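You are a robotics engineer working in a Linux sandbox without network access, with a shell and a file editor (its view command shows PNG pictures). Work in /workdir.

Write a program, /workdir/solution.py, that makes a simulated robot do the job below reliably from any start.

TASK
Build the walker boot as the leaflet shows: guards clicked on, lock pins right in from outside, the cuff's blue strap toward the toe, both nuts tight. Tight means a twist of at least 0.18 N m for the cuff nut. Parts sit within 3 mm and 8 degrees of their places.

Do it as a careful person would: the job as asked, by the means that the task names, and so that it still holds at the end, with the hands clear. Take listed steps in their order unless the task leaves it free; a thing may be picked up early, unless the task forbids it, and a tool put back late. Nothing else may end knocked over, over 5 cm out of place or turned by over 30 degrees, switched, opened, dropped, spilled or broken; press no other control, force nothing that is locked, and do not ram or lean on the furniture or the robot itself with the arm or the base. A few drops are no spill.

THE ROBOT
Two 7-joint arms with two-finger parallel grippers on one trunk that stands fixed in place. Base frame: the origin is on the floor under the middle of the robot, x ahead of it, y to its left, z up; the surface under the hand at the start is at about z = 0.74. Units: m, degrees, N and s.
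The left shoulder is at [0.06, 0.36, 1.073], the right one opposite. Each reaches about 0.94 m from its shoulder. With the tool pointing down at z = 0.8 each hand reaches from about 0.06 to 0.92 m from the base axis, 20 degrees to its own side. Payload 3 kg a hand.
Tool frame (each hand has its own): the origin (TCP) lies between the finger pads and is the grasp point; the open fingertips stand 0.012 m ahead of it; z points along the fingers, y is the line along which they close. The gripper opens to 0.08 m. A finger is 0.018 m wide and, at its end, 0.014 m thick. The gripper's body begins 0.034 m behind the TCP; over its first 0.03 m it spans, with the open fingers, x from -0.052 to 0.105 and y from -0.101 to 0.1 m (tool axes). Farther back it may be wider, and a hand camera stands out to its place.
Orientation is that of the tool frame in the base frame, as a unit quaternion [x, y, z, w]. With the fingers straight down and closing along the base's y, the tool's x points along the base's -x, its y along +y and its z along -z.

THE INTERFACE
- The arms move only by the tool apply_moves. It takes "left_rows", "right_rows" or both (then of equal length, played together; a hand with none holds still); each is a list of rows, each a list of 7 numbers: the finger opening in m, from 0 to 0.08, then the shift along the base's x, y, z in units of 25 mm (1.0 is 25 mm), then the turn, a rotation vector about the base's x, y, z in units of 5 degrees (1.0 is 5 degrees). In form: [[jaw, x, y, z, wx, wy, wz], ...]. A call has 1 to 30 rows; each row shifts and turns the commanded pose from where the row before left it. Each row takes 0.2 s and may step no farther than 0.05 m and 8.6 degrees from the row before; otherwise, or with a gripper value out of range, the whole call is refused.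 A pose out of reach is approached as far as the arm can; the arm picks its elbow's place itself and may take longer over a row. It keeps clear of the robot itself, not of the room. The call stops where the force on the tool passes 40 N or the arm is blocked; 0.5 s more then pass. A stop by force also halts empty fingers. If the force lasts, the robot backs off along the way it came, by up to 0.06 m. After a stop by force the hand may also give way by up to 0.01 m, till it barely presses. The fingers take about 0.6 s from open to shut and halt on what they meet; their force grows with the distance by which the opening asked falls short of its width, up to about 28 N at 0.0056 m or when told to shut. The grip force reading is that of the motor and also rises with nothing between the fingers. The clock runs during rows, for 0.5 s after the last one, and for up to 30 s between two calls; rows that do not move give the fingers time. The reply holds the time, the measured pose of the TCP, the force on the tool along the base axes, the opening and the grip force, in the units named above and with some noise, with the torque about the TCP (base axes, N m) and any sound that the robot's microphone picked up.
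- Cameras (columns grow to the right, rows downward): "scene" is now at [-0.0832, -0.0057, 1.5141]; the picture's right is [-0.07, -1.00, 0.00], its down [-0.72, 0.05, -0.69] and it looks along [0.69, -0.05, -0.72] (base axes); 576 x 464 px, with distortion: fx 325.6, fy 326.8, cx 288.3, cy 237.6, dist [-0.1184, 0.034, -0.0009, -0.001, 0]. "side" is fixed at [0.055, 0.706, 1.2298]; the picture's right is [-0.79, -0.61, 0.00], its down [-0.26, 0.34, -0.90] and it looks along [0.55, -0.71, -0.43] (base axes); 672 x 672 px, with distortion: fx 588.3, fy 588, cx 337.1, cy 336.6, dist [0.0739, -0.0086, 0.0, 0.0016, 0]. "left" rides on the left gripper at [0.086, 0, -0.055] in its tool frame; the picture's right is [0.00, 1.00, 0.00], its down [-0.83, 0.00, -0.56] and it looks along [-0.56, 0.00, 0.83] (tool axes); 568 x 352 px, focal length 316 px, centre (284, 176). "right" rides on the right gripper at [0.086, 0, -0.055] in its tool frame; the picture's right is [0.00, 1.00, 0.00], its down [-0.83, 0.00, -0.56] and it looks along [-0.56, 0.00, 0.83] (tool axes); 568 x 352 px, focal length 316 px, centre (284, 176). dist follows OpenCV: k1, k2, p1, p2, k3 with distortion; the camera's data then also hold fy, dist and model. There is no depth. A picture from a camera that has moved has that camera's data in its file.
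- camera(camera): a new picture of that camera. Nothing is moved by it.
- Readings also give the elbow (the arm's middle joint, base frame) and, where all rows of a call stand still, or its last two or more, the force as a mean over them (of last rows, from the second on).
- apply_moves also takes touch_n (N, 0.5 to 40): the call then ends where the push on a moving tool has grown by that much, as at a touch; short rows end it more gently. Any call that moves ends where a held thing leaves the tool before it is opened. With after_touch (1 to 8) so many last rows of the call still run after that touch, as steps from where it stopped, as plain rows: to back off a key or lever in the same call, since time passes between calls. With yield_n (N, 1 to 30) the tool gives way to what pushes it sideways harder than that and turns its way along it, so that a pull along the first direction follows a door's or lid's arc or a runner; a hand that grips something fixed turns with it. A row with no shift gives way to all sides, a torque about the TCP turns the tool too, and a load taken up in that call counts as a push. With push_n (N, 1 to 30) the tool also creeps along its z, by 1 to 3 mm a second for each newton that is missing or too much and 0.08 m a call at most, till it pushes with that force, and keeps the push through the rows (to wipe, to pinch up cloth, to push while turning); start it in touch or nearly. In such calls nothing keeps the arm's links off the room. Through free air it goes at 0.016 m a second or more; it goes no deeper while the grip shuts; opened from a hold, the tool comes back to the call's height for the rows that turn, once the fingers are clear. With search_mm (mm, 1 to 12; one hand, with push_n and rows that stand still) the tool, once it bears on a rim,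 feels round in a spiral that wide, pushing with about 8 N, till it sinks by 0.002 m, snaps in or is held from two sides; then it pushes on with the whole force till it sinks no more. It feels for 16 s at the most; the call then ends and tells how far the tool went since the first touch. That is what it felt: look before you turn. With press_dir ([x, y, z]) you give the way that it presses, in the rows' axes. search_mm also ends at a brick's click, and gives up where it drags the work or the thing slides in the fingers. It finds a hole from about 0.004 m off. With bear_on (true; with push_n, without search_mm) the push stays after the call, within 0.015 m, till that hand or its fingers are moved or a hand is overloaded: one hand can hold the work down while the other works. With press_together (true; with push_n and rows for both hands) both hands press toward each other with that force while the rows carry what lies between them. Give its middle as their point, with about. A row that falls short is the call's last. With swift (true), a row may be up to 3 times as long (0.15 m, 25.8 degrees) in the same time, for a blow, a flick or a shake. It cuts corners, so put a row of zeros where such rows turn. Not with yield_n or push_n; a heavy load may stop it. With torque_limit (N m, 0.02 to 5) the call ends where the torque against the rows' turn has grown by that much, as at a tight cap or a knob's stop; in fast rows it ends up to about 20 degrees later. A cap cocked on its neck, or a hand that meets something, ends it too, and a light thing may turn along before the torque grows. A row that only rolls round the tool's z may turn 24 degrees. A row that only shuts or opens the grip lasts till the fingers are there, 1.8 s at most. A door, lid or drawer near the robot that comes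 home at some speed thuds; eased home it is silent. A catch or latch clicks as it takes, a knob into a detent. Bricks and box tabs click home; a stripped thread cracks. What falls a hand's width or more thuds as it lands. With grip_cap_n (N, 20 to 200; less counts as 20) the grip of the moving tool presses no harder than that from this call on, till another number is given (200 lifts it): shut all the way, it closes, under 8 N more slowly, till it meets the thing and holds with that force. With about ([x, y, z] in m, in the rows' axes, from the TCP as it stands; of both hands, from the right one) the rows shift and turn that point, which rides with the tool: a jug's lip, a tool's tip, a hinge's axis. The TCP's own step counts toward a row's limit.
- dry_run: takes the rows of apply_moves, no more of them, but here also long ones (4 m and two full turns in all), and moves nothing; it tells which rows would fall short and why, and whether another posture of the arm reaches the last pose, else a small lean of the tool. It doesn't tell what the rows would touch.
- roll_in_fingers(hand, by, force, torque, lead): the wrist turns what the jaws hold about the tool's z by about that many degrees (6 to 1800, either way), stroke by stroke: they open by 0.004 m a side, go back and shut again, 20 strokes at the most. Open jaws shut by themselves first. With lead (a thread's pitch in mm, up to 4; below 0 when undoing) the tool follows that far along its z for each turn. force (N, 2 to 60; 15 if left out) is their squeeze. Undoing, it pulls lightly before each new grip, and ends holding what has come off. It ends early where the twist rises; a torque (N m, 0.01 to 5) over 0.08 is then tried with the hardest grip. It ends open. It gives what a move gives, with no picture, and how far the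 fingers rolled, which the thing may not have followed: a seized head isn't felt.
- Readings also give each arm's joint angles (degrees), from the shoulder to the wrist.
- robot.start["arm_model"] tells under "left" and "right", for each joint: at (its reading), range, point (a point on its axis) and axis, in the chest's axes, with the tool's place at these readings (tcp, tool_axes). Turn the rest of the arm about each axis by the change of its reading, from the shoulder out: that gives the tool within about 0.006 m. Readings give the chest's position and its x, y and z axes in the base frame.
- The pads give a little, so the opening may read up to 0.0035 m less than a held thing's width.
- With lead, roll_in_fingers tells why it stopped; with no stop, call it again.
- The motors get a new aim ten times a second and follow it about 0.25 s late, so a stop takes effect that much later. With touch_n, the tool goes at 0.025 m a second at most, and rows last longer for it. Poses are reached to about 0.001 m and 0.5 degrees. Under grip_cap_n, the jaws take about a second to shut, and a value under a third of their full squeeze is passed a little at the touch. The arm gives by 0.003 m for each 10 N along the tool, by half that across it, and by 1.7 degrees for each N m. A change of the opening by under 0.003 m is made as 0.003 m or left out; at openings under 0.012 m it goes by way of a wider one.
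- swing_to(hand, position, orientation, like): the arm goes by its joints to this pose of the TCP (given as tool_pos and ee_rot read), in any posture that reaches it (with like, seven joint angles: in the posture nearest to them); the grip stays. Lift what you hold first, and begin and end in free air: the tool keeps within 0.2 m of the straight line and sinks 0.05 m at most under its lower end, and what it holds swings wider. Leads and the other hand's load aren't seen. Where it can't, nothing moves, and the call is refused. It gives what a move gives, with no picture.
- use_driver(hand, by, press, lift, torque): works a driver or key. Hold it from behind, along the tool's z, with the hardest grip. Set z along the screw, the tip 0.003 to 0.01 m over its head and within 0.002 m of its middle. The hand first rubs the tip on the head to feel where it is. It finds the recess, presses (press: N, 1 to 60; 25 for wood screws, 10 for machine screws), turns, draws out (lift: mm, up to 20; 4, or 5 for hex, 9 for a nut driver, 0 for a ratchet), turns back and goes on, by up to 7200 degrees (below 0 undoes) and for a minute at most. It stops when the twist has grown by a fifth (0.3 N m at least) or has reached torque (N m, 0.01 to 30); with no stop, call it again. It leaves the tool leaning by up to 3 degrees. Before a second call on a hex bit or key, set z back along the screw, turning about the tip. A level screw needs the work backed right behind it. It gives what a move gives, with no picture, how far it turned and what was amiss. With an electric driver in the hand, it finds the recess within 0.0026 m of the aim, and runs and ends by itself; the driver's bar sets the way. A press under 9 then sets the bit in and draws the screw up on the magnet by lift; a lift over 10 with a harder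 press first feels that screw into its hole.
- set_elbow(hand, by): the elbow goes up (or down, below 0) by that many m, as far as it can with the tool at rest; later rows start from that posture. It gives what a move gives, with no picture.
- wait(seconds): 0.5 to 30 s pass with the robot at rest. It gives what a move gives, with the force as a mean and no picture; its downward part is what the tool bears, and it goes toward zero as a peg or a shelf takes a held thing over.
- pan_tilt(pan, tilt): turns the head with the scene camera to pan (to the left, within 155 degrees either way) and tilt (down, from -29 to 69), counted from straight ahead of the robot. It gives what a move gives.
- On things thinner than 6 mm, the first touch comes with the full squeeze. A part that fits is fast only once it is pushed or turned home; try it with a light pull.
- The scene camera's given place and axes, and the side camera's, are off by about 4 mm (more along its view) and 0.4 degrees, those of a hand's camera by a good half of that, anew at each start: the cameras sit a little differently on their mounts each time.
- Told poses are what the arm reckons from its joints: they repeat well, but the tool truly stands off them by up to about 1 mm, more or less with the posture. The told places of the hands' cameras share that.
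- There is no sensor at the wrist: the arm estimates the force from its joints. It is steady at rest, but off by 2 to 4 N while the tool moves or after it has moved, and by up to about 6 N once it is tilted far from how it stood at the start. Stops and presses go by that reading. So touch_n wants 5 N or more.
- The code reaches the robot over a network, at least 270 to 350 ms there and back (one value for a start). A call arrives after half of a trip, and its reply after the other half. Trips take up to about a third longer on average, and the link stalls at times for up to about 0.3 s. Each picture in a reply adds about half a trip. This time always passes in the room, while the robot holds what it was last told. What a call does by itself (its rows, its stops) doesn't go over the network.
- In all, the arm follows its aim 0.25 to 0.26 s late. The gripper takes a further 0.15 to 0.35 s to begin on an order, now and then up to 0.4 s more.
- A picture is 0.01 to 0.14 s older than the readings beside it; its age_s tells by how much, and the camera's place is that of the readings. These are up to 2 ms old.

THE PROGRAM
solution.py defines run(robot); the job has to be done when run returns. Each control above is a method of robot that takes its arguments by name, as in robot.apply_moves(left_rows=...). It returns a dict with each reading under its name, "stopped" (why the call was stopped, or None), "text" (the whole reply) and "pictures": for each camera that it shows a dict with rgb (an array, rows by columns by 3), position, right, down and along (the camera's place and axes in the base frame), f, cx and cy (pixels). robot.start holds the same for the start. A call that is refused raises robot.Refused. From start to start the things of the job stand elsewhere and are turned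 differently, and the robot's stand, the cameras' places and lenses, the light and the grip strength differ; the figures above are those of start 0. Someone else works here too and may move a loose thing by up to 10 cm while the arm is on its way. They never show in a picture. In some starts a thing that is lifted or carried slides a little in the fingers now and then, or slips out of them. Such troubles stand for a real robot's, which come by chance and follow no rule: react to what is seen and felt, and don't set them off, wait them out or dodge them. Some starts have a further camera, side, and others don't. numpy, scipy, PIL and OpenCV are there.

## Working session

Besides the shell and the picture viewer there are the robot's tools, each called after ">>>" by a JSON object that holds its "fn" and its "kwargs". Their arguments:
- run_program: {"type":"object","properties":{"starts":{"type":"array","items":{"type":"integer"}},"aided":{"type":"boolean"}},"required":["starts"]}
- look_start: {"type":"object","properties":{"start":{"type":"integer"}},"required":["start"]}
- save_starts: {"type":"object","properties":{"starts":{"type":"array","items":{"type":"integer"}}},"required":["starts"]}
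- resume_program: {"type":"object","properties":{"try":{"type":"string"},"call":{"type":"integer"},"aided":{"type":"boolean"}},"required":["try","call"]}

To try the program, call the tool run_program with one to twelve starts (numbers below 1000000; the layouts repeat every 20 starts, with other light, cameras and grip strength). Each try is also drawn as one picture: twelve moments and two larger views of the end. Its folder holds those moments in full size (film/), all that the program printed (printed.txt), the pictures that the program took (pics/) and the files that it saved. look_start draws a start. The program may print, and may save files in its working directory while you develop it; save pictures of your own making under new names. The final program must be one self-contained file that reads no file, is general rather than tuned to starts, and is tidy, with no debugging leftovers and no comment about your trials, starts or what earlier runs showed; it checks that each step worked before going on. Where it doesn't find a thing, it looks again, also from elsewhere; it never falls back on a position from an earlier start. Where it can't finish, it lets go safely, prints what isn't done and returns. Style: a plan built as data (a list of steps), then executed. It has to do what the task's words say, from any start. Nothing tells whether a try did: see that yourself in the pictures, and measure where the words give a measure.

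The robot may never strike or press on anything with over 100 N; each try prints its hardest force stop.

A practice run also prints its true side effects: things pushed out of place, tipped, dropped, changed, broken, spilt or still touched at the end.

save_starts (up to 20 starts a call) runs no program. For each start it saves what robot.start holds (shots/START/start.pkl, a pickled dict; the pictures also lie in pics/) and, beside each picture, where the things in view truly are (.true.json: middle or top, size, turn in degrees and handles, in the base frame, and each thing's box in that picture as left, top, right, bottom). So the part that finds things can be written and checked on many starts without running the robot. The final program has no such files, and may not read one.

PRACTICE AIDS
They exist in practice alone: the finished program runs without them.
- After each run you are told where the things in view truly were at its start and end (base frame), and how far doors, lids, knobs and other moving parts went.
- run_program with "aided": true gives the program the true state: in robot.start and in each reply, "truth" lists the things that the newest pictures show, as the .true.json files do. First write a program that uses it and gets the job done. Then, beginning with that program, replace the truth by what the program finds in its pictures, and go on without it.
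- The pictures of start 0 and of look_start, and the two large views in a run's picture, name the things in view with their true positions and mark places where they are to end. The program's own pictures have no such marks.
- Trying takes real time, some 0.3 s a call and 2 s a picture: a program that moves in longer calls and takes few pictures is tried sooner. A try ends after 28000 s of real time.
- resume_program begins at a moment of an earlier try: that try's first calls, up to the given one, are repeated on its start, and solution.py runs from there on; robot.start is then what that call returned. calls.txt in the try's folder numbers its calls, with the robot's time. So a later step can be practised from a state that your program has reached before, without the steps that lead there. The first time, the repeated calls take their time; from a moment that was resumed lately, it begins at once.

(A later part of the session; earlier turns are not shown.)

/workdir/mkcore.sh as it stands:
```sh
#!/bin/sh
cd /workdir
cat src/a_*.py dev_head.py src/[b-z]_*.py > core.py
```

```bash
cd /workdir && export OMP_NUM_THREADS=1 OPENBLAS_NUM_THREADS=1; sh mkcore.sh; (nohup python3 dry.py > dry.out 2>&1 &) ; cat src/g_* src/h_*
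```

```text
# ---------------------------------------------------------------- the parts

@dataclass(eq=False)
class Grip:
    """A way to hold a part: the tool's pose in the part's frame."""
    pose: np.ndarray
    width: float
    cost: float = 0.0
    spare: float = 9.0  # how much wider the fingers open to come around it
    ease: float = 3.0  # and how much wider to let go of it in its seat
    short: float = 0.0  # how far short of its seat the part has to be let go


@dataclass(eq=False)
class Kind:
    name: str
    shape: Shape
    grips: list = ()  # with which it can be put on the boot
    sites: list = ()  # where else it can be pinched: a point, the line along which the fingers close, and its width
    twins: list = (pose(),)  # turns with which it may arrive in its seat
    alike: list = (pose(),)  # turns that leave it as it was
    doubts: list = (pose(),)  # small moves that a fit to pictures may miss, and so has to try
    rest: np.ndarray = field(default_factory=pose)  # how it lies on its board
    yaws: tuple = tuple(range(0, 360, 6))
    axis: np.ndarray = field(default_factory=lambda: np.zeros(3))  # about which it may turn in its seat
    give: float = 5.0  # how much narrower it may read in the fingers
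    flat: bool = False  # whether it can be dragged by its top

    def topple(self, T):
        """By what angle a pose is tipped from the way the part rests."""
        return angle_between(T[2, :3], self.rest[2, :3])

    def plain(self, T):
        """Of the poses that are as good as T, the least tipped."""
        return min((T @ turned for turned in self.alike), key=self.topple)

    @cached_property
    def lies(self):
        """Ways in which it could have fallen, each with its lowest point at height 0."""
        ups = [up for up in product(range(-2, 3), repeat=3) if max(np.abs(up)) == 2]
        lies = [inv(frame((0, 0, 0), (1, np.e, np.pi), up)) for up in ups]
        return [raised(T, -apply(T, self.shape.points)[:, 2].min())
                for T in lies if self.topple(T) < self.topple(self.plain(T)) + 3]

    @cached_property
    def holds(self):
        """Its grips, and others from all sides."""
        holds = list(self.grips)
        for (point, closing, width), angle, sign, reach in product(self.sites, range(0, 360, 15), SIDES, (0, 3, 7, 12)):
            across = np.cross(closing, Z if abs(closing[2]) < 0.5 else X)
            tool = frame(point, sign * closing, apply(turn(closing, angle), across)) @ shift(z=reach - TIP)
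            fingers, body = hand_gaps(ALOFT @ tool, width + 7, apply(ALOFT, self.shape.cloud))
            if fingers > 0 and body > 3:
                holds.append(Grip(tool, width, 2.2 - reach / 10, spare=7))
        return holds


@dataclass(eq=False)
class Part:
    kind: Kind
    pose: np.ndarray
    step: object = None  # the step that put it on the boot
    seat: np.ndarray = None  # and its pose there, in the sole's frame
    off: np.ndarray = None  # how it was last seen to stand from that: out of it, aside and tilted
    lost: bool = False  # whether it has to be looked for


def pinches(tip, closing, width, tilts=(0, -12, 12, -24, 24, -36, 36), cost=0.0, **options):
    """Grips from above, with the camera on either side, whose fingertips reach down to `tip`."""
    grips = []
    for tilt in tilts:
        for sign in SIDES:
            tool = frame((0, 0, 0), sign * np.asarray(closing), -Z) @ turn(Y, tilt)
            tool[:3, 3] = tip - TIP * tool[:3, 2] + Z * PAD * abs(tool[2, 0])
            grips.append(Grip(tool, width, cost + abs(tilt) / 12, **options))
    return grips


def side_pinches(height, places, cost=0.0, **options):
    """Grips on the two long sides of a wedge or the cushion; the first place along it is the best."""
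    return [grip for y in places for grip in pinches((0, y, height), X, 56, cost=cost + abs(y - places[0]) / 25, **options)]


def wall_pinches(inner, outer, height, middle, cost=0.0, **options):
    """Grips on a round wall, at the angle `middle` and to either side of it."""
    return [grip for aside in (0, -15, 15, -30, 30) for out in [turn(Z, middle + aside)[:3, 0]]
            for grip in pinches(out * (inner + outer) / 2 + Z * height, out, outer - inner,
                                cost=cost + abs(aside) / 20, **options)]


def bar_grips():
    """Grips across an upright that lies with its x up; they lean toward the stud, and so point down once it stands."""
    return [Grip(frame((x, 0, 116), sign * Y, turn(Y, -tilt)[:3, :3] @ -X), 31.8, abs(tilt - 40) / 20 + (x - 3) / 3, ease=10)
            for x in (3, 8.5) for tilt in (0, 10, 20, 30, 40, 50) for sign in SIDES]


def pin_grips():
    grips = []
    for tilt in (0, 15, 25, 35, 45):
        for sign in SIDES:
            tool = frame((0, 0, 0), sign * Y, turn(Y, -tilt)[:3, :3] @ -Z)
            reach = np.abs(tool[:3, [0, 2]]) @ [PAD, TIP]
            tool[:3, 3] = 1 - reach[0], 0, reach[2] - 7.5
            grips.append(Grip(tool, 18.0, abs(tilt - 25) / 20, ease=6, short=8))
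    return grips


def side_sites(*places):
    return [((0, y, 5), X, 56) for y in places]


def wall_sites(inner, outer, height, angles):
    """Places to pinch a round wall through its thickness, or from rim to rim."""
    return [(out * (inner + outer) / 2 + Z * height / 2, closing, width) for angle in angles
            for out in [turn(Z, angle)[:3, 0]] for closing, width in ((out, outer - inner), (Z, height))]


def turns(axis, angles):
    return [turn(axis, angle) for angle in angles]


HALF_TURN, ALONG_ARC = turns(Z, (0, 180)), turns(Z, (0, -3, 3, -6, 6))
NEARBY = [shift(x, y) for x, y in product((0, -9, 9), repeat=2)]
SOLE = Kind("sole", sole_shape(), doubts=NEARBY)
BOARD_KIND = Kind("board", board_shape(), doubts=NEARBY, yaws=tuple(range(0, 90, 3)))
LEAFLET = Kind("leaflet", leaflet_shape(), yaws=tuple(range(-130, -50, 3)))
LONG_WEDGE = Kind("long wedge", wedge_shape("blue", -36.8, -61.8, True), side_pinches(1, (-44, -52, -36, -10, 6)),
                  side_sites(-30, -10, 8), flat=True)
MIDDLE_WEDGE = Kind("middle wedge", wedge_shape("green", -27.9, -47, True), side_pinches(1.5, (-8, -22, 6), short=7.5),
                    side_sites(-22, -7, 8), flat=True)
SHORT_WEDGE = Kind("short wedge", wedge_shape("yellow", -23.9, -42, False), side_pinches(2.5, (-6, -18, 6)),
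                   side_sites(-18, -5, 8), flat=True)
CUSHION = Kind("cushion", cushion_shape(), side_pinches(2, (0, -20, 20)), side_sites(-20, 0, 20), HALF_TURN, HALF_TURN,
               yaws=tuple(range(0, 180, 6)), give=12, flat=True)
HEEL_GUARD = Kind("heel guard", guard_shape(51.9, 18, 39.9, 1), wall_pinches(39.8, 51.9, 29, 90, short=4.5),
                  wall_sites(39.8, 51.9, 39.9, range(40, 141, 25)), doubts=ALONG_ARC)
TOE_GUARD = Kind("toe guard", guard_shape(57.9, 11.8, 25.9, -1), wall_pinches(45.8, 57.9, 6, 270),
                 wall_sites(45.8, 57.9, 25.9, range(210, 331, 30)), doubts=ALONG_ARC)
UPRIGHT = Kind("upright", upright_shape(), bar_grips(),
               [((0, 0, z), closing, width) for z in (30, 116, 145) for closing, width in ((Y, 31.8), (X, 7.8))],
               HALF_TURN, HALF_TURN, rest=shift(z=16) @ turn(Y, -90))
PIN = Kind("lock pin", pin_shape(), pin_grips(), [((-PIN_HEAD / 2, 0, 0), closing, 18) for closing in (Y, Z)],
           turns(X, range(-30, 31, 10)), turns(X, range(0, 360, 45)), rest=shift(z=9), axis=X)
CUFF = Kind("cuff", cuff_shape(), wall_pinches(42, 49.9, 24, 90, ease=8) + wall_pinches(44, 49.9, 16, 270, 0.3, ease=8),
            wall_sites(42, 49.9, 39.8, (50, 90, 130)) + wall_sites(44, 49.9, 31.7, (230, 270, 310)), doubts=ALONG_ARC)
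NUT = Kind("nut", nut_shape(), [g for T in turns(Z, range(0, 180, 30)) for g in pinches((0, 0, 6), T[:3, 0], 25, (0,))],
           [((0, 0, 13), T[:3, 0], 25) for T in turns(Z, range(0, 180, 30))] + [((0, 0, 9.4), Z, 18.8)],
           turns(Z, range(0, 360, 30)), turns(Z, range(0, 360, 30)), yaws=(0,), axis=Z)
REST = Kind("upright's rest", Shape([Prism(rectangle(-10, 0, 12, 52), z - 7, z + 7, "wood") for z in (22, 137)]))
STOCK = [(LONG_WEDGE, 1, -1), (MIDDLE_WEDGE, 1, -1), (SHORT_WEDGE, 1, -1), (CUSHION, 1, -1), (HEEL_GUARD, 1, -1),
         (TOE_GUARD, 1, -1), (CUFF, 1, 1), (UPRIGHT, 2, 1), (NUT, 2, 1), (PIN, 2, 1)]


# ---------------------------------------------------------------- the workbench

STANDING = (10, 10, 0.01, 0.001, 0.001, 10)  # how far the pose of a thing on the table may be off
FLAT = (10, 10, 0.1, 0.02, 0.02, 10)
HELD = (2, 0.2, 2, 0.4, 4, 0.4)
SLIDES = [(drop, swing) for drop in (0, 5, 10) for swing in (0, -6, 6, -13, 13)]
LYING = (10, 10, 3, 3, 3, 10)  # likewise a part that may lie partly on a board
FALLEN = (10, 10, 12, 12, 12, 12)
NUDGED = (10, 10, 0.5, 0.3, 0.3, 10)
SEATED = (3, 3, 3, 3, 3, 3)
CAMERA = (0.4, 0.4, 0.4, 0.06, 0.06, 0.06)  # likewise a hand's camera, once its mount is known
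MOUNT = (3, 3, 3, 0.4, 0.4, 0.4)
SOLE_SIGHTS = ((330, 0, -8), (260, -45, 0), (290, -90, 5), (290, -10, 22, -8), (260, 25, 5, 20), (190, -10, -5))
BOARD_SIGHTS = (((20, 0, 0), 420, 0, 18), ((-20, 30, 0), 420, 0, 5, -20), ((40, 30, 0), 420, 0, 10, 20))
SWEEP = [(x, y) for x in (430, 620, 780) for y in (-540, -270, 0, 270, 540)]
CLOSE_SIGHTS = ((220, 0, 25), (220, -50, 0), (220, 35, 0), (220, 0, 0), (260, 0, -15), (260, -70, -10), (300, 0, 15))
WATCH_SIGHTS = [(distance, yaw, lean) for distance in (240, 290, 340, 400) for yaw in (0, -25, -50, -75, -100)
                for lean in (0, -15, -30)]
ARM_GAP = 100.0  # how far the arms are kept apart
AREA = (280, 880, -720, 720)  # where things are looked for


class Bench:
    """What is known of the things on the table, and how the hands move among them."""

    def __init__(self, robot):
        self.robot = robot
        self.left, self.right = self.hands = Hand(robot, "left", 1), Hand(robot, "right", -1)
        self.left.other, self.right.other = self.right, self.left
        self.sole, self.parts, self.boards, self.rests = None, [], [], []

    def pose_of(self, part):
        for hand in self.hands:
            if hand.load is part:
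                return hand.pose @ hand.hold
        return part.pose if part.seat is None else self.sole.pose @ part.seat

    def solids_of(self, parts):
        return [(p.kind.shape, self.pose_of(p)) for p in parts]

    def solids(self, *without):
        return self.solids_of(p for p in self.parts if not (p in without or p.lost or p.step and self.sole.lost))

    def cloud(self, *without):
        solids = self.solids(*without) + self.solids_of(self.boards + self.rests)
        return np.vstack([np.zeros((0, 3))] + [apply(T, shape.cloud) for shape, T in solids])

    def boot(self):
        return [self.sole] + [p for p in self.parts if p.seat is not None]

    # ---- moving

    def travel(self, hand, target, joints=None, right_of_way=True):
        """Takes a hand up, across at the lowest free height, and down to the target; a part is carried low."""
        arm, other = hand.arm, hand.other
        if joints is None:
            (joints,), (strain,) = min(arm.solve([target]), arm.solve([target], hand.joints), key=lambda way: way[1][0])
            if np.isinf(strain):
                raise Trouble(f"a pose is out of the {hand.name} hand's reach")
        count = 2 + int(max(gap(hand.aim, target)[0] / 25, np.abs(joints - hand.joints).max() / 5))
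        shares = np.linspace(0, 1, count)[:, None]
        postures = hand.joints + (joints - hand.joints) * shares
        right_of_way = right_of_way and not other.load
        cloud = self.cloud(hand.load)
        if not right_of_way:
            cloud = np.vstack([cloud, apply(other.pose, other.shape()[0].skin)])
        tree = cKDTree(cloud)
        carried = apply(hand.hold, hand.load.kind.shape.cloud[::5]) if hand.load else np.zeros((1, 3))
        across = arm.forward(postures)[0]
        across[0], across[-1] = hand.aim, target
        across[:, :3, 3] = arm.arc(hand.aim[:3, 3], target[:3, 3], count)

        def free(T):
            points = apply(T, carried)
            return min(*hand_gaps(T, hand.width, cloud), tree.query(points)[0].min(), points[:, 2].min() - TABLE - 10) > 20

        for height in np.arange(TABLE + 40, TABLE + 420, 15):
            across[:, 2, 3] = np.maximum(across[:, 2, 3], height)
            if all(free(T) for T in across):
                break
        else:
            raise Trouble(f"the {hand.name} hand finds no free way")
        if hand.load:
            for T in across[1:-1]:
                while free(raised(T, -10)):
                    T[2, 3] -= 10
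            across[:, 2, 3] = maximum_filter1d(across[:, 2, 3], 5)
        if right_of_way:
            obstacle = other.arm.body(other.joints)
            if min(apart(arm.body(q), obstacle) for q in [joints, *arm.solve(across[::-2], postures[::-2], 15)[0]]) < ARM_GAP:
                self.park(other)
        log(f"  travel {hand.name} h {height - TABLE:.0f} to {target[:3, 3].round()}")  #DBG
        hand.pass_through(across)
        hand.swing(across[-1], arm.solve(across[-1:], joints)[0][0])
        if gap(hand.aim, target)[0] > 0.1:
            hand.pass_through([target])
        if gap(hand.aim, target)[0] > 0.1:
            hand.go(target)

    def park(self, hand):
        if max(gap(hand.aim, hand.parked)) > 5:
            self.travel(hand, hand.parked, right_of_way=False)

    def view_from(self, hand, point, distance, yaw, lean, roll=0.0):
        """A picture of the point, or None if the hand can't get there."""
        target = hand.sight(point, distance, yaw, lean, roll)
        (joints,), (strain,) = hand.arm.solve([target])
        if strain > 3 or min(hand_gaps(target, 80, self.cloud(hand.load))) < 30:
            return None
        self.travel(hand, target, joints)
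        return hand.look()

    def watch(self, hand, shape, T, avoid, eyes=()):
        """Brings a hand's camera to where it best sees a shape, from another side than `eyes`; tells if it could.

        It keeps clear of the other hand in the tool poses `avoid`.
        """
        other, point = hand.other, apply(T, shape.middle)
        body = other.shape()[0]
        cloud = np.vstack([self.cloud()] + [apply(tool, body.skin[::3]) for tool in avoid])
        bodies = [other.arm.body(q) for q in other.arm.solve(avoid, other.joints)[0]]
        blockers = [solid for solid in self.solids() if gap(solid[1], T)[0] > 1] + [(body, avoid[0])]
        sights = [hand.sight(point, *s) for s in WATCH_SIGHTS]
        best = 0.0, None, None
        for sight, joints, strain in zip(sights, *hand.arm.solve(sights)):
            if (strain < 2 and hand.side * (sight[1, 3] - avoid[0][1, 3]) > 0 and min(hand_gaps(sight, hand.width, cloud)) > 35
                    and min(apart(hand.arm.body(joints), b) for b in bodies) > ARM_GAP + 10):
                eye = (sight @ hand.told_mount)[:3, 3]
                seen = apply(T, shape.points[shape.seen_from(apply(inv(T), eye))])
                for blocker, U in blockers:
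                    seen = seen[~blocker.hides(apply(inv(U), seen), apply(inv(U), eye))]
< truncated lines 285-297 >
...d.other)
        for _ in range(2):
            if self.watch(hand, part.kind.shape, T, [hand.other.pose], [view.pose[:3, 3] for view in views]):
                views.append(hand.look())
        return views or [hand.look()]

    def both_views(self, hand):
        return [hand.look(), hand.other.look()]

    # ---- finding things

    def judge(self, kind, guesses, views, sigma):
        """Fits the guesses at a new thing to the pictures; gives the best one's mark, from 0 to 1, and its pose."""
        shape, known = kind.shape, self.solids()
        best = 0.0, 0.0, None
        for T in guesses:
            match = Match.free(shape, T, sigma)
            fit([match], views, known, (7, 4, 3, 2, 2) if sigma is FALLEN else (4, 3, 2, 2))
            mark = match.share() * np.sqrt(colour_share(shape, match.pose, views, known))
            weight = mark * np.sqrt(sum(found for _, found in match.tally.values()))
            log(f"     {kind.name} search share {match.share():.2f} mark {mark:.2f} weight {weight:.1f} {fmt(match.pose)} mid {apply(match.pose, shape.middle).round()} overlap {overlap(shape, match.pose, known):.2f}")  #DBG
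            if weight > best[0] and overlap(shape, match.pose, known) < 0.3:
                best = weight, mark, match.pose
        return best[1:]

    def spot(self, kind, view, views, area=AREA, floor=TABLE + BOARD, sigma=LYING):
        """Searches one picture for a thing that rests as it should, and judges it by all the pictures."""
        guesses = search(kind.shape, [raised(kind.rest, floor)], kind.yaws, view, view.free_of(self.solids()), area, 3)
        return self.judge(kind, guesses, views, sigma)

    def spot_fallen(self, kind, views, area, hunches=()):
        """Searches the first picture for a part that may lie any way up, and on top of other things."""
        lies = [raised(T, TABLE + floor) for floor in (4, 28, 52) for T in kind.lies]
        free = views[0].free_of_edges(self.solids()) * views[0].free_of(self.solids_of(p for p in self.parts if p.kind is LEAFLET))
        guesses = search(kind.shape, lies, range(0, 360, 8), views[0], free, area, 3)
        mark, T = self.judge(kind, [*hunches, *guesses], views, FALLEN)
        if T is None:
            return mark, T
        middle = shift(*kind.shape.middle)
        turned = [*kind.doubts, *(middle @ turn(axis, 180) @ inv(middle) for axis in (X, Y, Z))]
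        return self.judge(kind, [T @ U for U in turned], views, FALLEN)

    def sweep(self, place):
        """Pictures of the table around a place, and then of all of it, each with the hand that took it."""
        places = [place[:2]] * 2 + sorted(SWEEP, key=lambda other: np.linalg.norm(other - place[:2]))
        for k, place in enumerate(places):
            sights = ((330, 0, 22), (330, -30, 5), (330, 0, 5), (380, 0, -12))
            for hand in sorted((h for h in self.hands if not h.load), key=lambda h: -h.side * place[1]):
                view = next(filter(None, (self.view_from(hand, np.r_[place, TABLE], *s) for s in sights[k == 1:])), None)
                if view:
                    yield hand, view, place
                    break

    def examine(self, hand, part, kind, T):
        """Takes close pictures of what may be a lost part; if it is, it has a pose again."""
        point = apply(T, kind.shape.middle)
        views = list(islice(filter(None, (self.view_from(hand, point, *s) for s in CLOSE_SIGHTS)), 3))
        if not views:
            return
        record(self, 'examine', self.parts.index(part), T, views)  #DBG
        if part is self.sole:
            mark, T = self.judge(kind, [laid_flat(T, TABLE)], views, FLAT)
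        else:
            mark, T = self.spot_fallen(kind, views, around(point, 30), [T])
        if T is not None: log(f"  examine {kind.name} {mark:.2f} {fmt(T)}"); show('examine', views, [(kind.shape, T)])  #DBG
        if mark > 0.5:
            part.pose, part.lost = kind.plain(T), False

    def find(self, part):
        """Looks for a part that is not where it was; the sole is looked for with all that is built on it."""
        kind = part.kind
        if part is self.sole:
            kind = replace(kind, shape=Shape([replace(prism, frame=inv(part.pose) @ T @ prism.frame)
                                              for shape, T in self.solids_of(self.boot()) for prism in shape.prisms]))
        for hand, view, place in self.sweep(apply(part.pose, kind.shape.middle)):
            record(self, 'find', view)  #DBG
            show('find', [view], [])  #DBG
            mark, T = self.spot(kind, view, [view], floor=TABLE + BOARD / 2)
            if mark > 0.4:
                self.examine(hand, part, kind, T)
            if part.lost and part is not self.sole:
                mark, T = self.spot_fallen(kind, [view], around(place, 140))
                if mark > 0.35:
                    self.examine(hand, part, kind, T)
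            if not part.lost:
                return
        raise Hopeless(f"the {kind.name} is nowhere to be seen")

    def find_lost(self):
        for part in self.parts:
            if part.lost:
                self.find(part)

    def refit(self, part, views, sigma, reaches):
        guesses = [Match.free(part.kind.shape, part.pose @ doubt, sigma) for doubt in part.kind.doubts]
        return best_fit(guesses, views, self.solids(part), reaches, CAMERA)

    def locate(self, kind, area):
        """Finds a large thing with the head's camera, which is turned for another look if need be."""
        for aim in (None, (0, 45), (15, 40), (-15, 40), (0, 55)):
            if aim:
                self.robot.pan_tilt(pan=aim[0], tilt=aim[1])
            view = View(self.robot.camera(camera="scene")["pictures"]["scene"])
            mark, T = self.spot(kind, view, [view], area, TABLE, STANDING)
            if mark > 0.28:
                return Part(kind, T)
        raise Trouble(f"the {kind.name} is nowhere to be seen")

    def survey(self):
        """Finds the large things, measures how the cameras sit on the hands, and then finds the parts."""
        self.parts = []
        for hand in self.hands:
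            self.park(hand)
        self.sole = self.locate(SOLE, AREA)
        self.parts.append(self.sole)
        self.boards = [self.locate(BOARD_KIND, (*AREA[:2], *sorted((self.sole.pose[1, 3] + side * 130, side * 700))))
                       for side in (1, -1)]
        self.parts.append(self.locate(LEAFLET, (550, 1150, -400, 400)))
        near, wide = {}, {}
        for hand, board in zip(self.hands, self.boards):
            near[hand] = [v for s in SOLE_SIGHTS if (v := self.view_from(hand, apply(self.sole.pose, BED * Z), *s))]
            wide[hand] = [v for offset, *s in BOARD_SIGHTS
                          if (v := self.view_from(hand, board.pose[:3, 3] + np.multiply(offset, (1, hand.side, 1)), *s))]
            hand.white = np.median([view.white for view in near[hand] + wide[hand]], 0)
            for view in near[hand] + wide[hand]:
                view.white = hand.white
            self.park(hand)
        self.calibrate({hand: near[hand] + wide[hand] for hand in self.hands})
        for hand, board in zip(self.hands, self.boards):
            board.pose = self.refit(board, wide[hand], FLAT, (12, 8, 4, 2)).pose
        record(self, 'survey', [wide[h] for h in self.hands])  #DBG
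        for kind, count, side in STOCK:
            board, views = self.boards[side < 0], wide[self.hands[side < 0]]
            x, y = board.pose[:2, 3]
            for _ in range(count):
                part = Part(kind, board.pose, lost=True)
                for view in views:
                    mark, T = self.spot(kind, view, views, (x - 220, x + 250, y - 240, y + 240))
                    if mark > 0.42:
                        part.pose, part.lost = T, False
                        break
                self.parts.append(part)
        for p in self.parts: p.lost and log('!! missed', p.kind.name)  #DBG
        self.find_lost()
        self.rests = [Part(REST, p.pose @ (turn(Z, 180) if p.pose[2, 0] < 0 else pose())) for p in self.parts if p.kind is UPRIGHT]
        for p in self.parts: log(p.kind.name, fmt(p.pose), apply(p.pose, p.kind.shape.middle).round(1))  #DBG
        show('survey', wide[self.left][:1] + wide[self.right][:1], self.solids() + [(p.kind.shape, p.pose) for p in self.rests + self.boards])  #DBG

    def calibrate(self, views):
        """Fits the sole and both cameras' mounts to pictures from several sides."""
        trials = []
        for doubt in SOLE.doubts:
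            mounts = {hand: Slack(MOUNT) for hand in self.hands}
            cameras = {view: mounts[hand] for hand in self.hands for view in views[hand]}
            match = Match.free(SOLE.shape, self.sole.pose @ doubt, FLAT)
            fit([match], list(cameras), [], (14, 10, 6, 4, 3, 2, 2), cameras)
            trials.append((min(match.share(*views[hand]) for hand in self.hands), match, mounts))
            if trials[-1][0] > 0.75:
                break
        share, match, mounts = max(trials, key=lambda trial: trial[0])
        log('calibrate', [round(t[0], 2) for t in trials])  #DBG
        if share < 0.55:
            raise Trouble("the sole is not where it was")
        self.sole.pose = match.pose
        for hand in self.hands:
            hand.mount_error = mounts[hand].motion()
            log('mount', hand.name, mounts[hand].value, [round(match.share(v), 2) for v in views[hand]])  #DBG
            for view in views[hand]:
                view.pose = view.told @ hand.mount_error

    def confirm(self, part, views):
        """Corrects a loose part's pose from close pictures."""
        match = self.refit(part, views, NUDGED, (7, 5, 3, 2, 2))
        log(f"  confirm {part.kind.name} {[round(match.share(v), 2) for v in views]} {fmt(match.pose)} moved {np.round(gap(part.pose, match.pose), 1)}")  #DBG
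        if match.share(views[-1]) < 0.4:
            show('lost', views[-1:], [(part.kind.shape, match.pose)])  #DBG
            part.lost = True
            raise Trouble(f"the {part.kind.name} is not where it was")
        part.pose = match.pose

    def fit_boot(self, views, without):
        """The boot as fitted to the pictures, whose cameras are corrected against the first one's."""
        slack = Slack(FLAT, shift(*apply(self.sole.pose, (0, 40, BED))))
        boot = [Match(p.kind.shape, self.pose_of(p), slack) for p in self.boot() if p is not without]
        cameras = {view: Slack(CAMERA) for view in views[1:]}
        fit(boot, views, [(without.kind.shape, self.pose_of(without))], (12, 8, 5, 3, 2), cameras)
        log(f"  boot {[round(boot[0].share(v), 2) for v in views]} {[boot[0].tally[v][0] for v in views]} {slack.value[[0, 1, 5]]}")  #DBG
        if sum(due for due, _ in boot[0].tally.values()) < 60:
            slack.value[:] = 0
        elif boot[0].share() < 0.4:
            show('noboot', views, [(m.shape, m.pose) for m in boot], cameras)  #DBG
            self.sole.lost = True
            raise Trouble("the boot is not where it was")
        for view, camera in cameras.items():
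            view.pose = view.pose @ camera.motion()
        return boot

    def fit_held(self, hand, views, blockers):
        """The part in a hand as fitted to the pictures; it may have slid in the fingers."""
        kind, T = hand.load.kind, self.pose_of(hand.load)
        shape = cushion_shape(hand.width + 1.3) if kind is CUSHION else kind.shape  # the grip squashes it
        pads = hand.pose @ shift(z=TIP / 2)
        fall = pads[:3, :3].T @ -Z * [1, 0, 1]
        trials = []
        for drop, swing in SLIDES:
            guesses = [Match(shape, T @ doubt, Slack(HELD, pads, np.r_[fall * drop, 0, swing, 0])) for doubt in kind.doubts]
            trials.append(best_fit(guesses, views, blockers, (7, 4, 2)))
            log('     trial', drop, swing, trials[-1].slack.value, [round(trials[-1].share(v), 2) for v in views], [g.evidence() for g in guesses])  #DBG
            if min(trials[-1].share(view) for view in views) > 0.62:
                break
        held = max(trials, key=Match.share)
        if held.share() < 0.35:
            show('slid', views, [(held.shape, held.pose)])  #DBG
            raise Trouble(f"the {kind.name} has slid too far in the fingers")
        return held

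    def measure(self, hand):
        """Fits the boot, and the part in the hand, to both hands' pictures."""
        views = self.both_views(hand)
        record(self, 'measure', hand.name, views)  #DBG
        boot = self.fit_boot(views, hand.load)
        held = self.fit_held(hand, views, [(m.shape, m.pose) for m in boot])
        cameras = {views[1]: Slack(CAMERA)}
        fit(boot + [held], views, [], (2, 2), cameras)
        log(f"  measure held {[round(held.share(v), 2) for v in views]} {[held.tally[v][0] for v in views]} {untwist(inv(held.slack.pivot) @ held.pose @ inv(self.pose_of(hand.load)) @ held.slack.pivot)}")  #DBG
        show('measure', views, [(m.shape, m.pose) for m in [held] + boot], cameras)  #DBG
        self.sole.pose, hand.hold = boot[0].pose, inv(hand.pose) @ held.pose

    def offset(self, T, step, seat):
        """How a pose stands from a seat: out of it, aside and tilted."""
        T = inv(self.sole.pose) @ T
        away, spin = apply(T - seat, step.kind.shape.middle), untwist(T @ inv(seat))[3:]
        out = away @ step.way
        return np.array([out, np.linalg.norm(away - out * step.way), np.linalg.norm(spin - step.kind.axis * spin)])

    def inspect(self, part, views):
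        """Measures the pose of a part that should be in or near its seat; tells if it is seen there."""
        record(self, 'inspect', self.parts.index(part), views)  #DBG
        boot = self.fit_boot(views, part)
        self.sole.pose = boot[0].pose
        shape, known = part.kind.shape, self.solids(part)
        starts = [self.sole.pose @ shift(*part.step.way * out) @ part.seat for out in (0, 4, 8)] + [part.pose]
        trials = [best_fit([Match.free(shape, T @ doubt, SEATED) for doubt in part.kind.doubts], views, known, (6, 4, 3, 2, 2))
                  for T in starts]
        # Where the pictures can't tell the depths apart, the part counts as standing at the worst of them.
        match = max((trial for trial in trials if trial.share() > max(map(Match.share, trials)) - 0.04),
                    key=lambda trial: self.offset(trial.pose, part.step, part.seat)[0])
        colour = colour_share(shape, match.pose, views, known)
        log(f"  inspect {part.kind.name} off {self.offset(match.pose, part.step, part.seat)} share {[round(m.share(), 2) for m in trials]} {[match.tally[v] for v in views]} colour {colour:.2f}")  #DBG
        show('inspect', views, [(m.shape, m.pose) for m in [match] + boot])  #DBG
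        if match.share() * np.sqrt(colour) < 0.3:
            return False
        part.pose, part.off = match.pose, self.offset(match.pose, part.step, part.seat)
        return True
```

```bash
cd /workdir && cat src/i_* 
```

```text
# ---------------------------------------------------------------- moving loose parts

EASY, AWKWARD = 4.5, 9.0  # limits on the cost of a way to take and place a part
DRAG_JAW = 22.0  # the fingers' opening when they press on a flat part
DRAGS = sorted(product(range(-220, 221, 10), range(-120, 121, 10), range(-90, 91, 15)), key=np.linalg.norm)
MEETINGS = [shift(480, y, TABLE + z) @ turn(Y, roll) for y in (-200, 0, 200) for z in (150, 240) for roll in range(0, 360, 30)]


@dataclass(eq=False)
class Choice:
    """Who takes which part how, and as which of its twins it is to arrive."""
    cost: float
    hand: Hand
    part: Part
    grip: Grip
    pick_joints: np.ndarray
    place_joints: np.ndarray = None
    twin: np.ndarray = None


def withdrawn(tool):
    """Where a hand gets to when it backs off from a pose and rises over the boot."""
    tool = backed(tool, 85)
    return raised(tool, max(0.0, TABLE + 250 - tool[2, 3]))


def crowding_at(tool, entry, grip, cloud, margin):
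    """The penalty for bringing a part in from `entry`, and for taking the hand away."""
    last = shift(*unit(entry) * grip.short) @ tool
    way = [last, *line(last, shift(*entry) @ tool, 12, 90)]
    way += [raised(way[-1], h) for h in (30, 60, 100)] + [backed(last, d) for d in (20, 45)]
    return crowding(way, grip.width + 2, cloud, margin)


class Handler(Bench):
    """Takes parts up and puts them down, and moves those that can't be taken as they lie."""

    def takes(self, parts, grips):
        """The ways in which a hand can get at one of the parts with one of the grips, the easiest first."""
        takes = []
        for part in parts:
            cloud, own, free = self.cloud(part), apply(part.pose, part.kind.shape.cloud), []
            for grip in grips:
                tool = part.pose @ grip.pose
                if tool[2, 2] < 0 and hand_gaps(tool, 0, own)[1] > 2:
                    penalty = crowding([backed(tool, d) for d in (0, 15, 40, 100)] + [raised(tool, 40)], grip.width + grip.spare, cloud)
                    if np.isfinite(penalty):
                        free.append((grip, tool, penalty))
            for hand in self.hands if free else ():
                postures, strains = hand.arm.solve_pairs([tool for _, tool, _ in free], [backed(tool, 100) for _, tool, _ in free])
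                crossing = max(0.0, -hand.side * part.pose[1, 3] - 100) / 60
                for (grip, _, penalty), joints, strain in zip(free, postures, strains):
                    if np.isfinite(strain):
                        squeeze = max(0.0, ARM_GAP - apart(hand.arm.body(joints), hand.other.parked_body)) / 5
                        takes.append(Choice(grip.cost + penalty + strain + crossing + squeeze, hand, part, grip, joints))
        return sorted(takes, key=lambda take: take.cost)

    def choose(self, takes, goal, entry, limit, twins):
        """The easiest of the takes with which its part can be brought to the goal, which it enters from `entry`."""
        choices = []
        for hand in self.hands:
            ways = [(take, twin) for take in takes if take.hand is hand and take.cost < limit for twin in twins]
            if ways:
                tools = [goal @ twin @ take.grip.pose for take, twin in ways]
                postures, strains = hand.arm.solve_pairs(tools, [raised(shift(*entry) @ tool, 30) for tool in tools])
                strains[np.isinf(hand.arm.solve([withdrawn(tool) for tool in tools], postures, 20)[1])] = np.inf
                choices += [replace(take, cost=take.cost + strain, place_joints=joints, twin=twin)
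                            for (take, twin), joints, strain in zip(ways, postures, strains)]
        best, cloud = None, cache(self.cloud)
        for choice in sorted(choices, key=lambda c: c.cost):
            if choice.cost < limit:
                choice.cost += crowding_at(goal @ choice.twin @ choice.grip.pose, entry, choice.grip, cloud(choice.part), 0.3)
            if choice.cost < limit:
                best, limit = choice, choice.cost
        if best: log(f"  choose {best.part.kind.name}: {best.hand.name} grip {(best.part.kind.grips if best.grip in best.part.kind.grips else best.part.kind.holds).index(best.grip)} twin {untwist(best.twin)[3:]} cost {best.cost:.2f} q {best.pick_joints.round()} {best.place_joints.round()}")  #DBG
        return best

    def fetch(self, kind, goal, entry):
        """Takes up a loose part so that it can be brought to the goal; if none lies right for that, one is moved first."""
        parts = [p for p in self.parts if p.kind is kind and p.step is None]
        for _ in range(5):
            self.find_lost()
            takes = self.takes(parts, kind.grips)
            for limit in (EASY, AWKWARD):
                choice = self.choose(takes, goal, entry, limit, kind.twins)
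                if choice:
                    self.pick(choice)
                    return choice
                if self.relay(takes if limit == EASY else self.takes(parts, kind.holds), goal, entry, limit):
                    break
            else:
                if not any(remedy(part) for remedy in (self.turn_over, self.drag_clear, self.make_room) for part in parts):
                    break
        parts[0].lost = True
        raise Trouble(f"no hand can take the {kind.name} as it lies")

    def pick(self, choice):
        hand, part, grip = choice.hand, choice.part, choice.grip
        hand.jaw = 80.0
        self.travel(hand, backed(part.pose @ grip.pose, 100) @ shift(y=25), choice.pick_joints)
        views = [hand.look()]
        self.confirm(part, views)
        hand.go(backed(part.pose @ grip.pose, 40))
        hand.set_jaw(grip.width + grip.spare)
        views.append(hand.look())
        self.confirm(part, views)
        show('pick', views[-1:], [(part.kind.shape, part.pose)])  #DBG
        if not self.grasp(hand, part, grip):
            part.lost = True
            raise Trouble(f"the {part.kind.name} was not gripped")
        hand.go(raised(hand.aim, 30), 8)

    def grasp(self, hand, part, grip):
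        """Brings the open fingers around a part and shuts them; tells if they hold it."""
        target = self.pose_of(part) @ grip.pose
        hand.go(backed(target, 20))
        hand.move(target, 4, touch_n=12)
        if gap(hand.pose, target)[0] < 3:
            hand.set_jaw(0)
        if grip.width - part.kind.give < hand.width < grip.width + 3:
            hand.load, hand.hold, hand.grip = part, inv(grip.pose), grip
        return hand.load is part

    def put_down(self, hand, places):
        """Lays the held part in the first of the places that the hand can get to, or else where it was."""
        part, cloud = hand.load, self.cloud(hand.load)
        places = [*places, part.pose]
        tools = [place @ inv(hand.hold) for place in places]
        strains = hand.arm.solve_pairs(tools, [withdrawn(tool) for tool in tools])[1]
        best = next((k for k, tool in enumerate(tools)
                     if strains[k] + crowding_at(tool, 30 * Z, hand.grip, cloud, -2) < AWKWARD), -1)
        self.travel(hand, raised(tools[best], 30))
        hand.move(tools[best], 4, touch_n=12)
        hand.load, part.pose = None, places[best]
        self.let_go(hand, hand.grip.spare)

    def let_go(self, hand, spare):
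        hand.set_jaw(max(hand.width, hand.grip.width) + spare)
        hand.go(backed(hand.aim, 15), 5)
        hand.go(backed(hand.aim, 30))
        hand.jaw = 80.0
        hand.go(backed(hand.aim, 40))

    def free_places(self, kind, near):
        """Poses in which a part could rest on a board or beside the boot with room around it, the most like `near` first."""
        held = [hand.load for hand in self.hands]
        things = np.vstack([apply(T, shape.cloud) for shape, T in self.solids(*held) + self.solids_of(self.rests)])
        things, everything = cKDTree(things[:, :2]), cKDTree(self.cloud(*held)[:, :2])
        span = np.linspace(-1, 1, 4) * max(0.0, 130 - kind.shape.radius)
        spots = [(apply(board.pose, (x, y, BOARD)), things) for board in self.boards for x in span for y in span]
        spots += [(apply(self.sole.pose, (side * (x + kind.shape.radius), y, 0)), everything)
                  for side in SIDES for x in (75, 105) for y in (-40, 20, 80)]
        rest = shift(*-apply(kind.rest, kind.shape.middle)[:2]) @ kind.rest
        places = []
        for (spot, tree), yaw in product(spots, (0, -60, 60, -120, 120, 180)):
            place = shift(*spot) @ turn(Z, heading(near[:3, 0]) + yaw) @ rest
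            room = tree.query(apply(place, kind.shape.cloud[::3])[:, :2])[0].min()
            if room > 10:
                places.append((np.linalg.norm(spot - near[:3, 3]) + abs(yaw) + 10 * max(0.0, 35 - room), place))
        return [place for _, place in sorted(places, key=lambda p: p[0])]

    def set_aside(self, takes, places, limit):
        for place in islice(places, 8 if takes else 0):
            choice = self.choose(takes, place, 30 * Z, limit, [pose()])
            if choice:
                log('  relay to', fmt(place))  #DBG
                self.pick(choice)
                self.put_down(choice.hand, [place, *self.free_places(choice.part.kind, place)])
                return True
        return False

    def relay(self, takes, goal, entry, limit):
        """Moves a part to a free place from where a hand can bring it to the goal; tells if it could."""
        if not takes:
            return False
        kind = takes[0].part.kind
        return self.set_aside(takes, (place for place in self.free_places(kind, goal)[:40] if self.choose(
            self.takes([Part(kind, place)], kind.grips), goal, entry, limit - 0.5, kind.twins)), limit)

    def make_room(self, part):
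        """Moves a neighbour of the part away from it; tells if it could."""
        def distance(T):
            return gap(T, part.pose)[0]
        for other in sorted(self.parts, key=lambda p: distance(p.pose)):
            if other.kind.grips and other.step is None and other is not part and distance(other.pose) < 170:
                places = (place for place in self.free_places(other.kind, other.pose) if distance(place) > 180)
                if self.set_aside(self.takes([other], other.kind.grips), places, AWKWARD):
                    return True
        return False

    def nearest(self, tools):
        """The hand that gets to one of the tool poses most easily, that pose, and the arm's posture there."""
        ways = [(strain, hand, tool, q) for hand in self.hands for tool, q, strain in zip(tools, *hand.arm.solve(tools))]
        return min(ways, key=lambda way: way[0] + gap(way[1].pose, way[2])[0] / 200)[1:]

    def drag(self, part, path):
        """Leads a flat part along a path with two fingertips on its top; tells if there was room to.

        The path begins with the part's pose laid level, and lowered by as much as the fingers are to press.
        """
        cloud, points, grips = self.cloud(part), part.kind.shape.cloud, []
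        for spin in turns(Z, range(0, 180, 45)):
            y, x, _ = np.abs(apply(inv(spin), points)).T
            top = apply(path[0], points[(x < PAD) & (y > DRAG_JAW / 2) & (y < DRAG_JAW / 2 + FINGER)])[:, 2].max()
            grips += [grip for grip in pinches((*path[0][:2, 3], top), (path[0] @ spin)[:3, 0], DRAG_JAW, (0, -24, 24))
                      if np.isfinite(crowding([T @ inv(path[0]) @ grip.pose for T in path[::4] + path[-1:]], DRAG_JAW, cloud))]
        if not grips:
            return False
        hand, tool, joints = self.nearest([grip.pose for grip in grips if grip.cost == min(g.cost for g in grips)])
        hand.jaw = DRAG_JAW
        self.travel(hand, raised(tool, 30), joints)
        hand.go(raised(tool, 12), 6)
        hand.move(tool, 1.2, touch_n=20)
        hand.follow([T @ inv(path[0]) @ tool for T in path])
        show('drag', [hand.look()], [(part.kind.shape, part.pose)])  #DBG
        hand.go(raised(hand.aim, 20), 5)
        hand.go(raised(hand.aim, 40))
        hand.set_jaw(80)
        return True

    def drag_clear(self, part):
        """Drags a flat part to where the fingers can get around it; tells if it could."""
        kind, cloud = part.kind, self.cloud(part)
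        if not kind.flat or abs(part.pose[2, 2]) < 0.9:
            return False
        middle = apply(part.pose, 5 * Z)[2]
        start = laid_flat(part.pose, part.pose[2, 3] - 2.5)
        core = kind.shape.middle + 0.9 * (kind.shape.points[::2] - kind.shape.middle)
        front = min(board.pose[0, 3] for board in self.boards) - 125
        walls, floor = (cKDTree(np.vstack([cloud[np.abs(cloud[:, 2] - middle - z) < 5, :2], [[0, 0]]])) for z in (3, -7.5))

        def clear(T):
            borne = T[0, 3] > front if middle < TABLE + BOARD + 2 else floor.query(T[:2, 3])[0] < 8
            return borne and walls.query(apply(T, core)[:, :2])[0].min() > 2

        for x, y, yaw in DRAGS[1:]:
            goal = shift(x, y) @ start @ turn(Z, yaw)
            tools = (frame((*goal[:2, 3], middle), goal[:3, 0], -Z) @ turn(Y, tilt) @ shift(z=-TIP) for tilt in (0, -24, 24))
            if clear(goal) and any(np.isfinite(crowding([tool, backed(tool, 20)], 71, cloud)) for tool in tools):
                path = [start, *line(start, goal, 3, 3)]
                if all(map(clear, path[2:])) and self.drag(part, path):
                    log('  dragged', x, y, yaw)  #DBG
                    part.pose, part.lost = goal, True
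                    return True
        return False

    def plan_handover(self, part):
        """The easiest way to take a part and pass it on: the take, the other hand's grip, the part's pose and both postures."""
        kind, cloud, best = part.kind, self.cloud(part), (2 * AWKWARD, None)
        for take in self.takes([part], kind.holds)[:80]:
            giver, taker = take.hand, take.hand.other
            body = apply(ALOFT @ take.grip.pose, hand_shape(round(take.grip.width), True).skin)
            for grip in kind.grips:
                ways = take.grip.pose[:3, 2], grip.pose[:3, 2]
                cost = take.cost + grip.cost + (180 - angle_between(*ways)) / 20
                if cost > best[0] or angle_between(*ways) < 90:
                    continue
                cost += crowding([ALOFT @ backed(grip.pose, d) for d in (0, 20, 45, 70)], grip.width + grip.spare, body, 3)
                if cost > best[0]:
                    continue
                meetings = [T @ inv(frame(grip.pose[:3, 3], (1, np.e, np.pi), giver.side * (ways[1] - ways[0])) @ turn(X, 90))
                            for T in MEETINGS]
                giving, strains = giver.arm.solve([T @ take.grip.pose for T in meetings])
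                taking, more = taker.arm.solve_pairs([T @ grip.pose for T in meetings], [T @ backed(grip.pose, 70) for T in meetings])
                for T, total, *postures in zip(meetings, cost + strains + more, giving, taking):
                    if total < best[0]:
                        total += T[2, 3] / 200 - TABLE / 200 + crowding([raised(T @ g.pose, -15) for g in (take.grip, grip)], 80, cloud)
                        best = min(best, (total, (take, grip, T, *postures)), key=lambda plan: plan[0])
        if best[1]: log(f"  handover {best[0]:.1f} {best[1][0].hand.name} angle {angle_between(best[1][0].grip.pose[:3, 2], best[1][1].pose[:3, 2]):.0f} {fmt(best[1][2])} {best[1][3].round()} {best[1][4].round()}")  #DBG
        return best[1]

    def turn_over(self, part):
        """Passes a toppled part from hand to hand, and lays it down the right way up; tells if it could."""
        plan = part.kind.topple(part.pose) > 30 and self.plan_handover(part)
        if not plan:
            return False
        take, grip, meeting, giving, taking = plan
        giver, taker = take.hand, take.hand.other
        self.pick(take)
        self.travel(giver, meeting @ take.grip.pose, giving)
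        taker.jaw = 80.0
        self.travel(taker, backed(meeting @ grip.pose, 70), taking)
        views = self.both_views(giver)
        giver.hold = inv(giver.pose) @ self.fit_held(giver, views, []).pose
        show('handover', views, self.solids_of([part]))  #DBG
        taker.set_jaw(grip.width + grip.spare)
        if not self.grasp(taker, part, grip):
            raise Trouble(f"the {part.kind.name} was not handed over")
        giver.load = None
        self.let_go(giver, take.grip.spare)
        self.park(giver)
        self.put_down(taker, self.free_places(part.kind, self.sole.pose))
        part.lost = True
        return True
```

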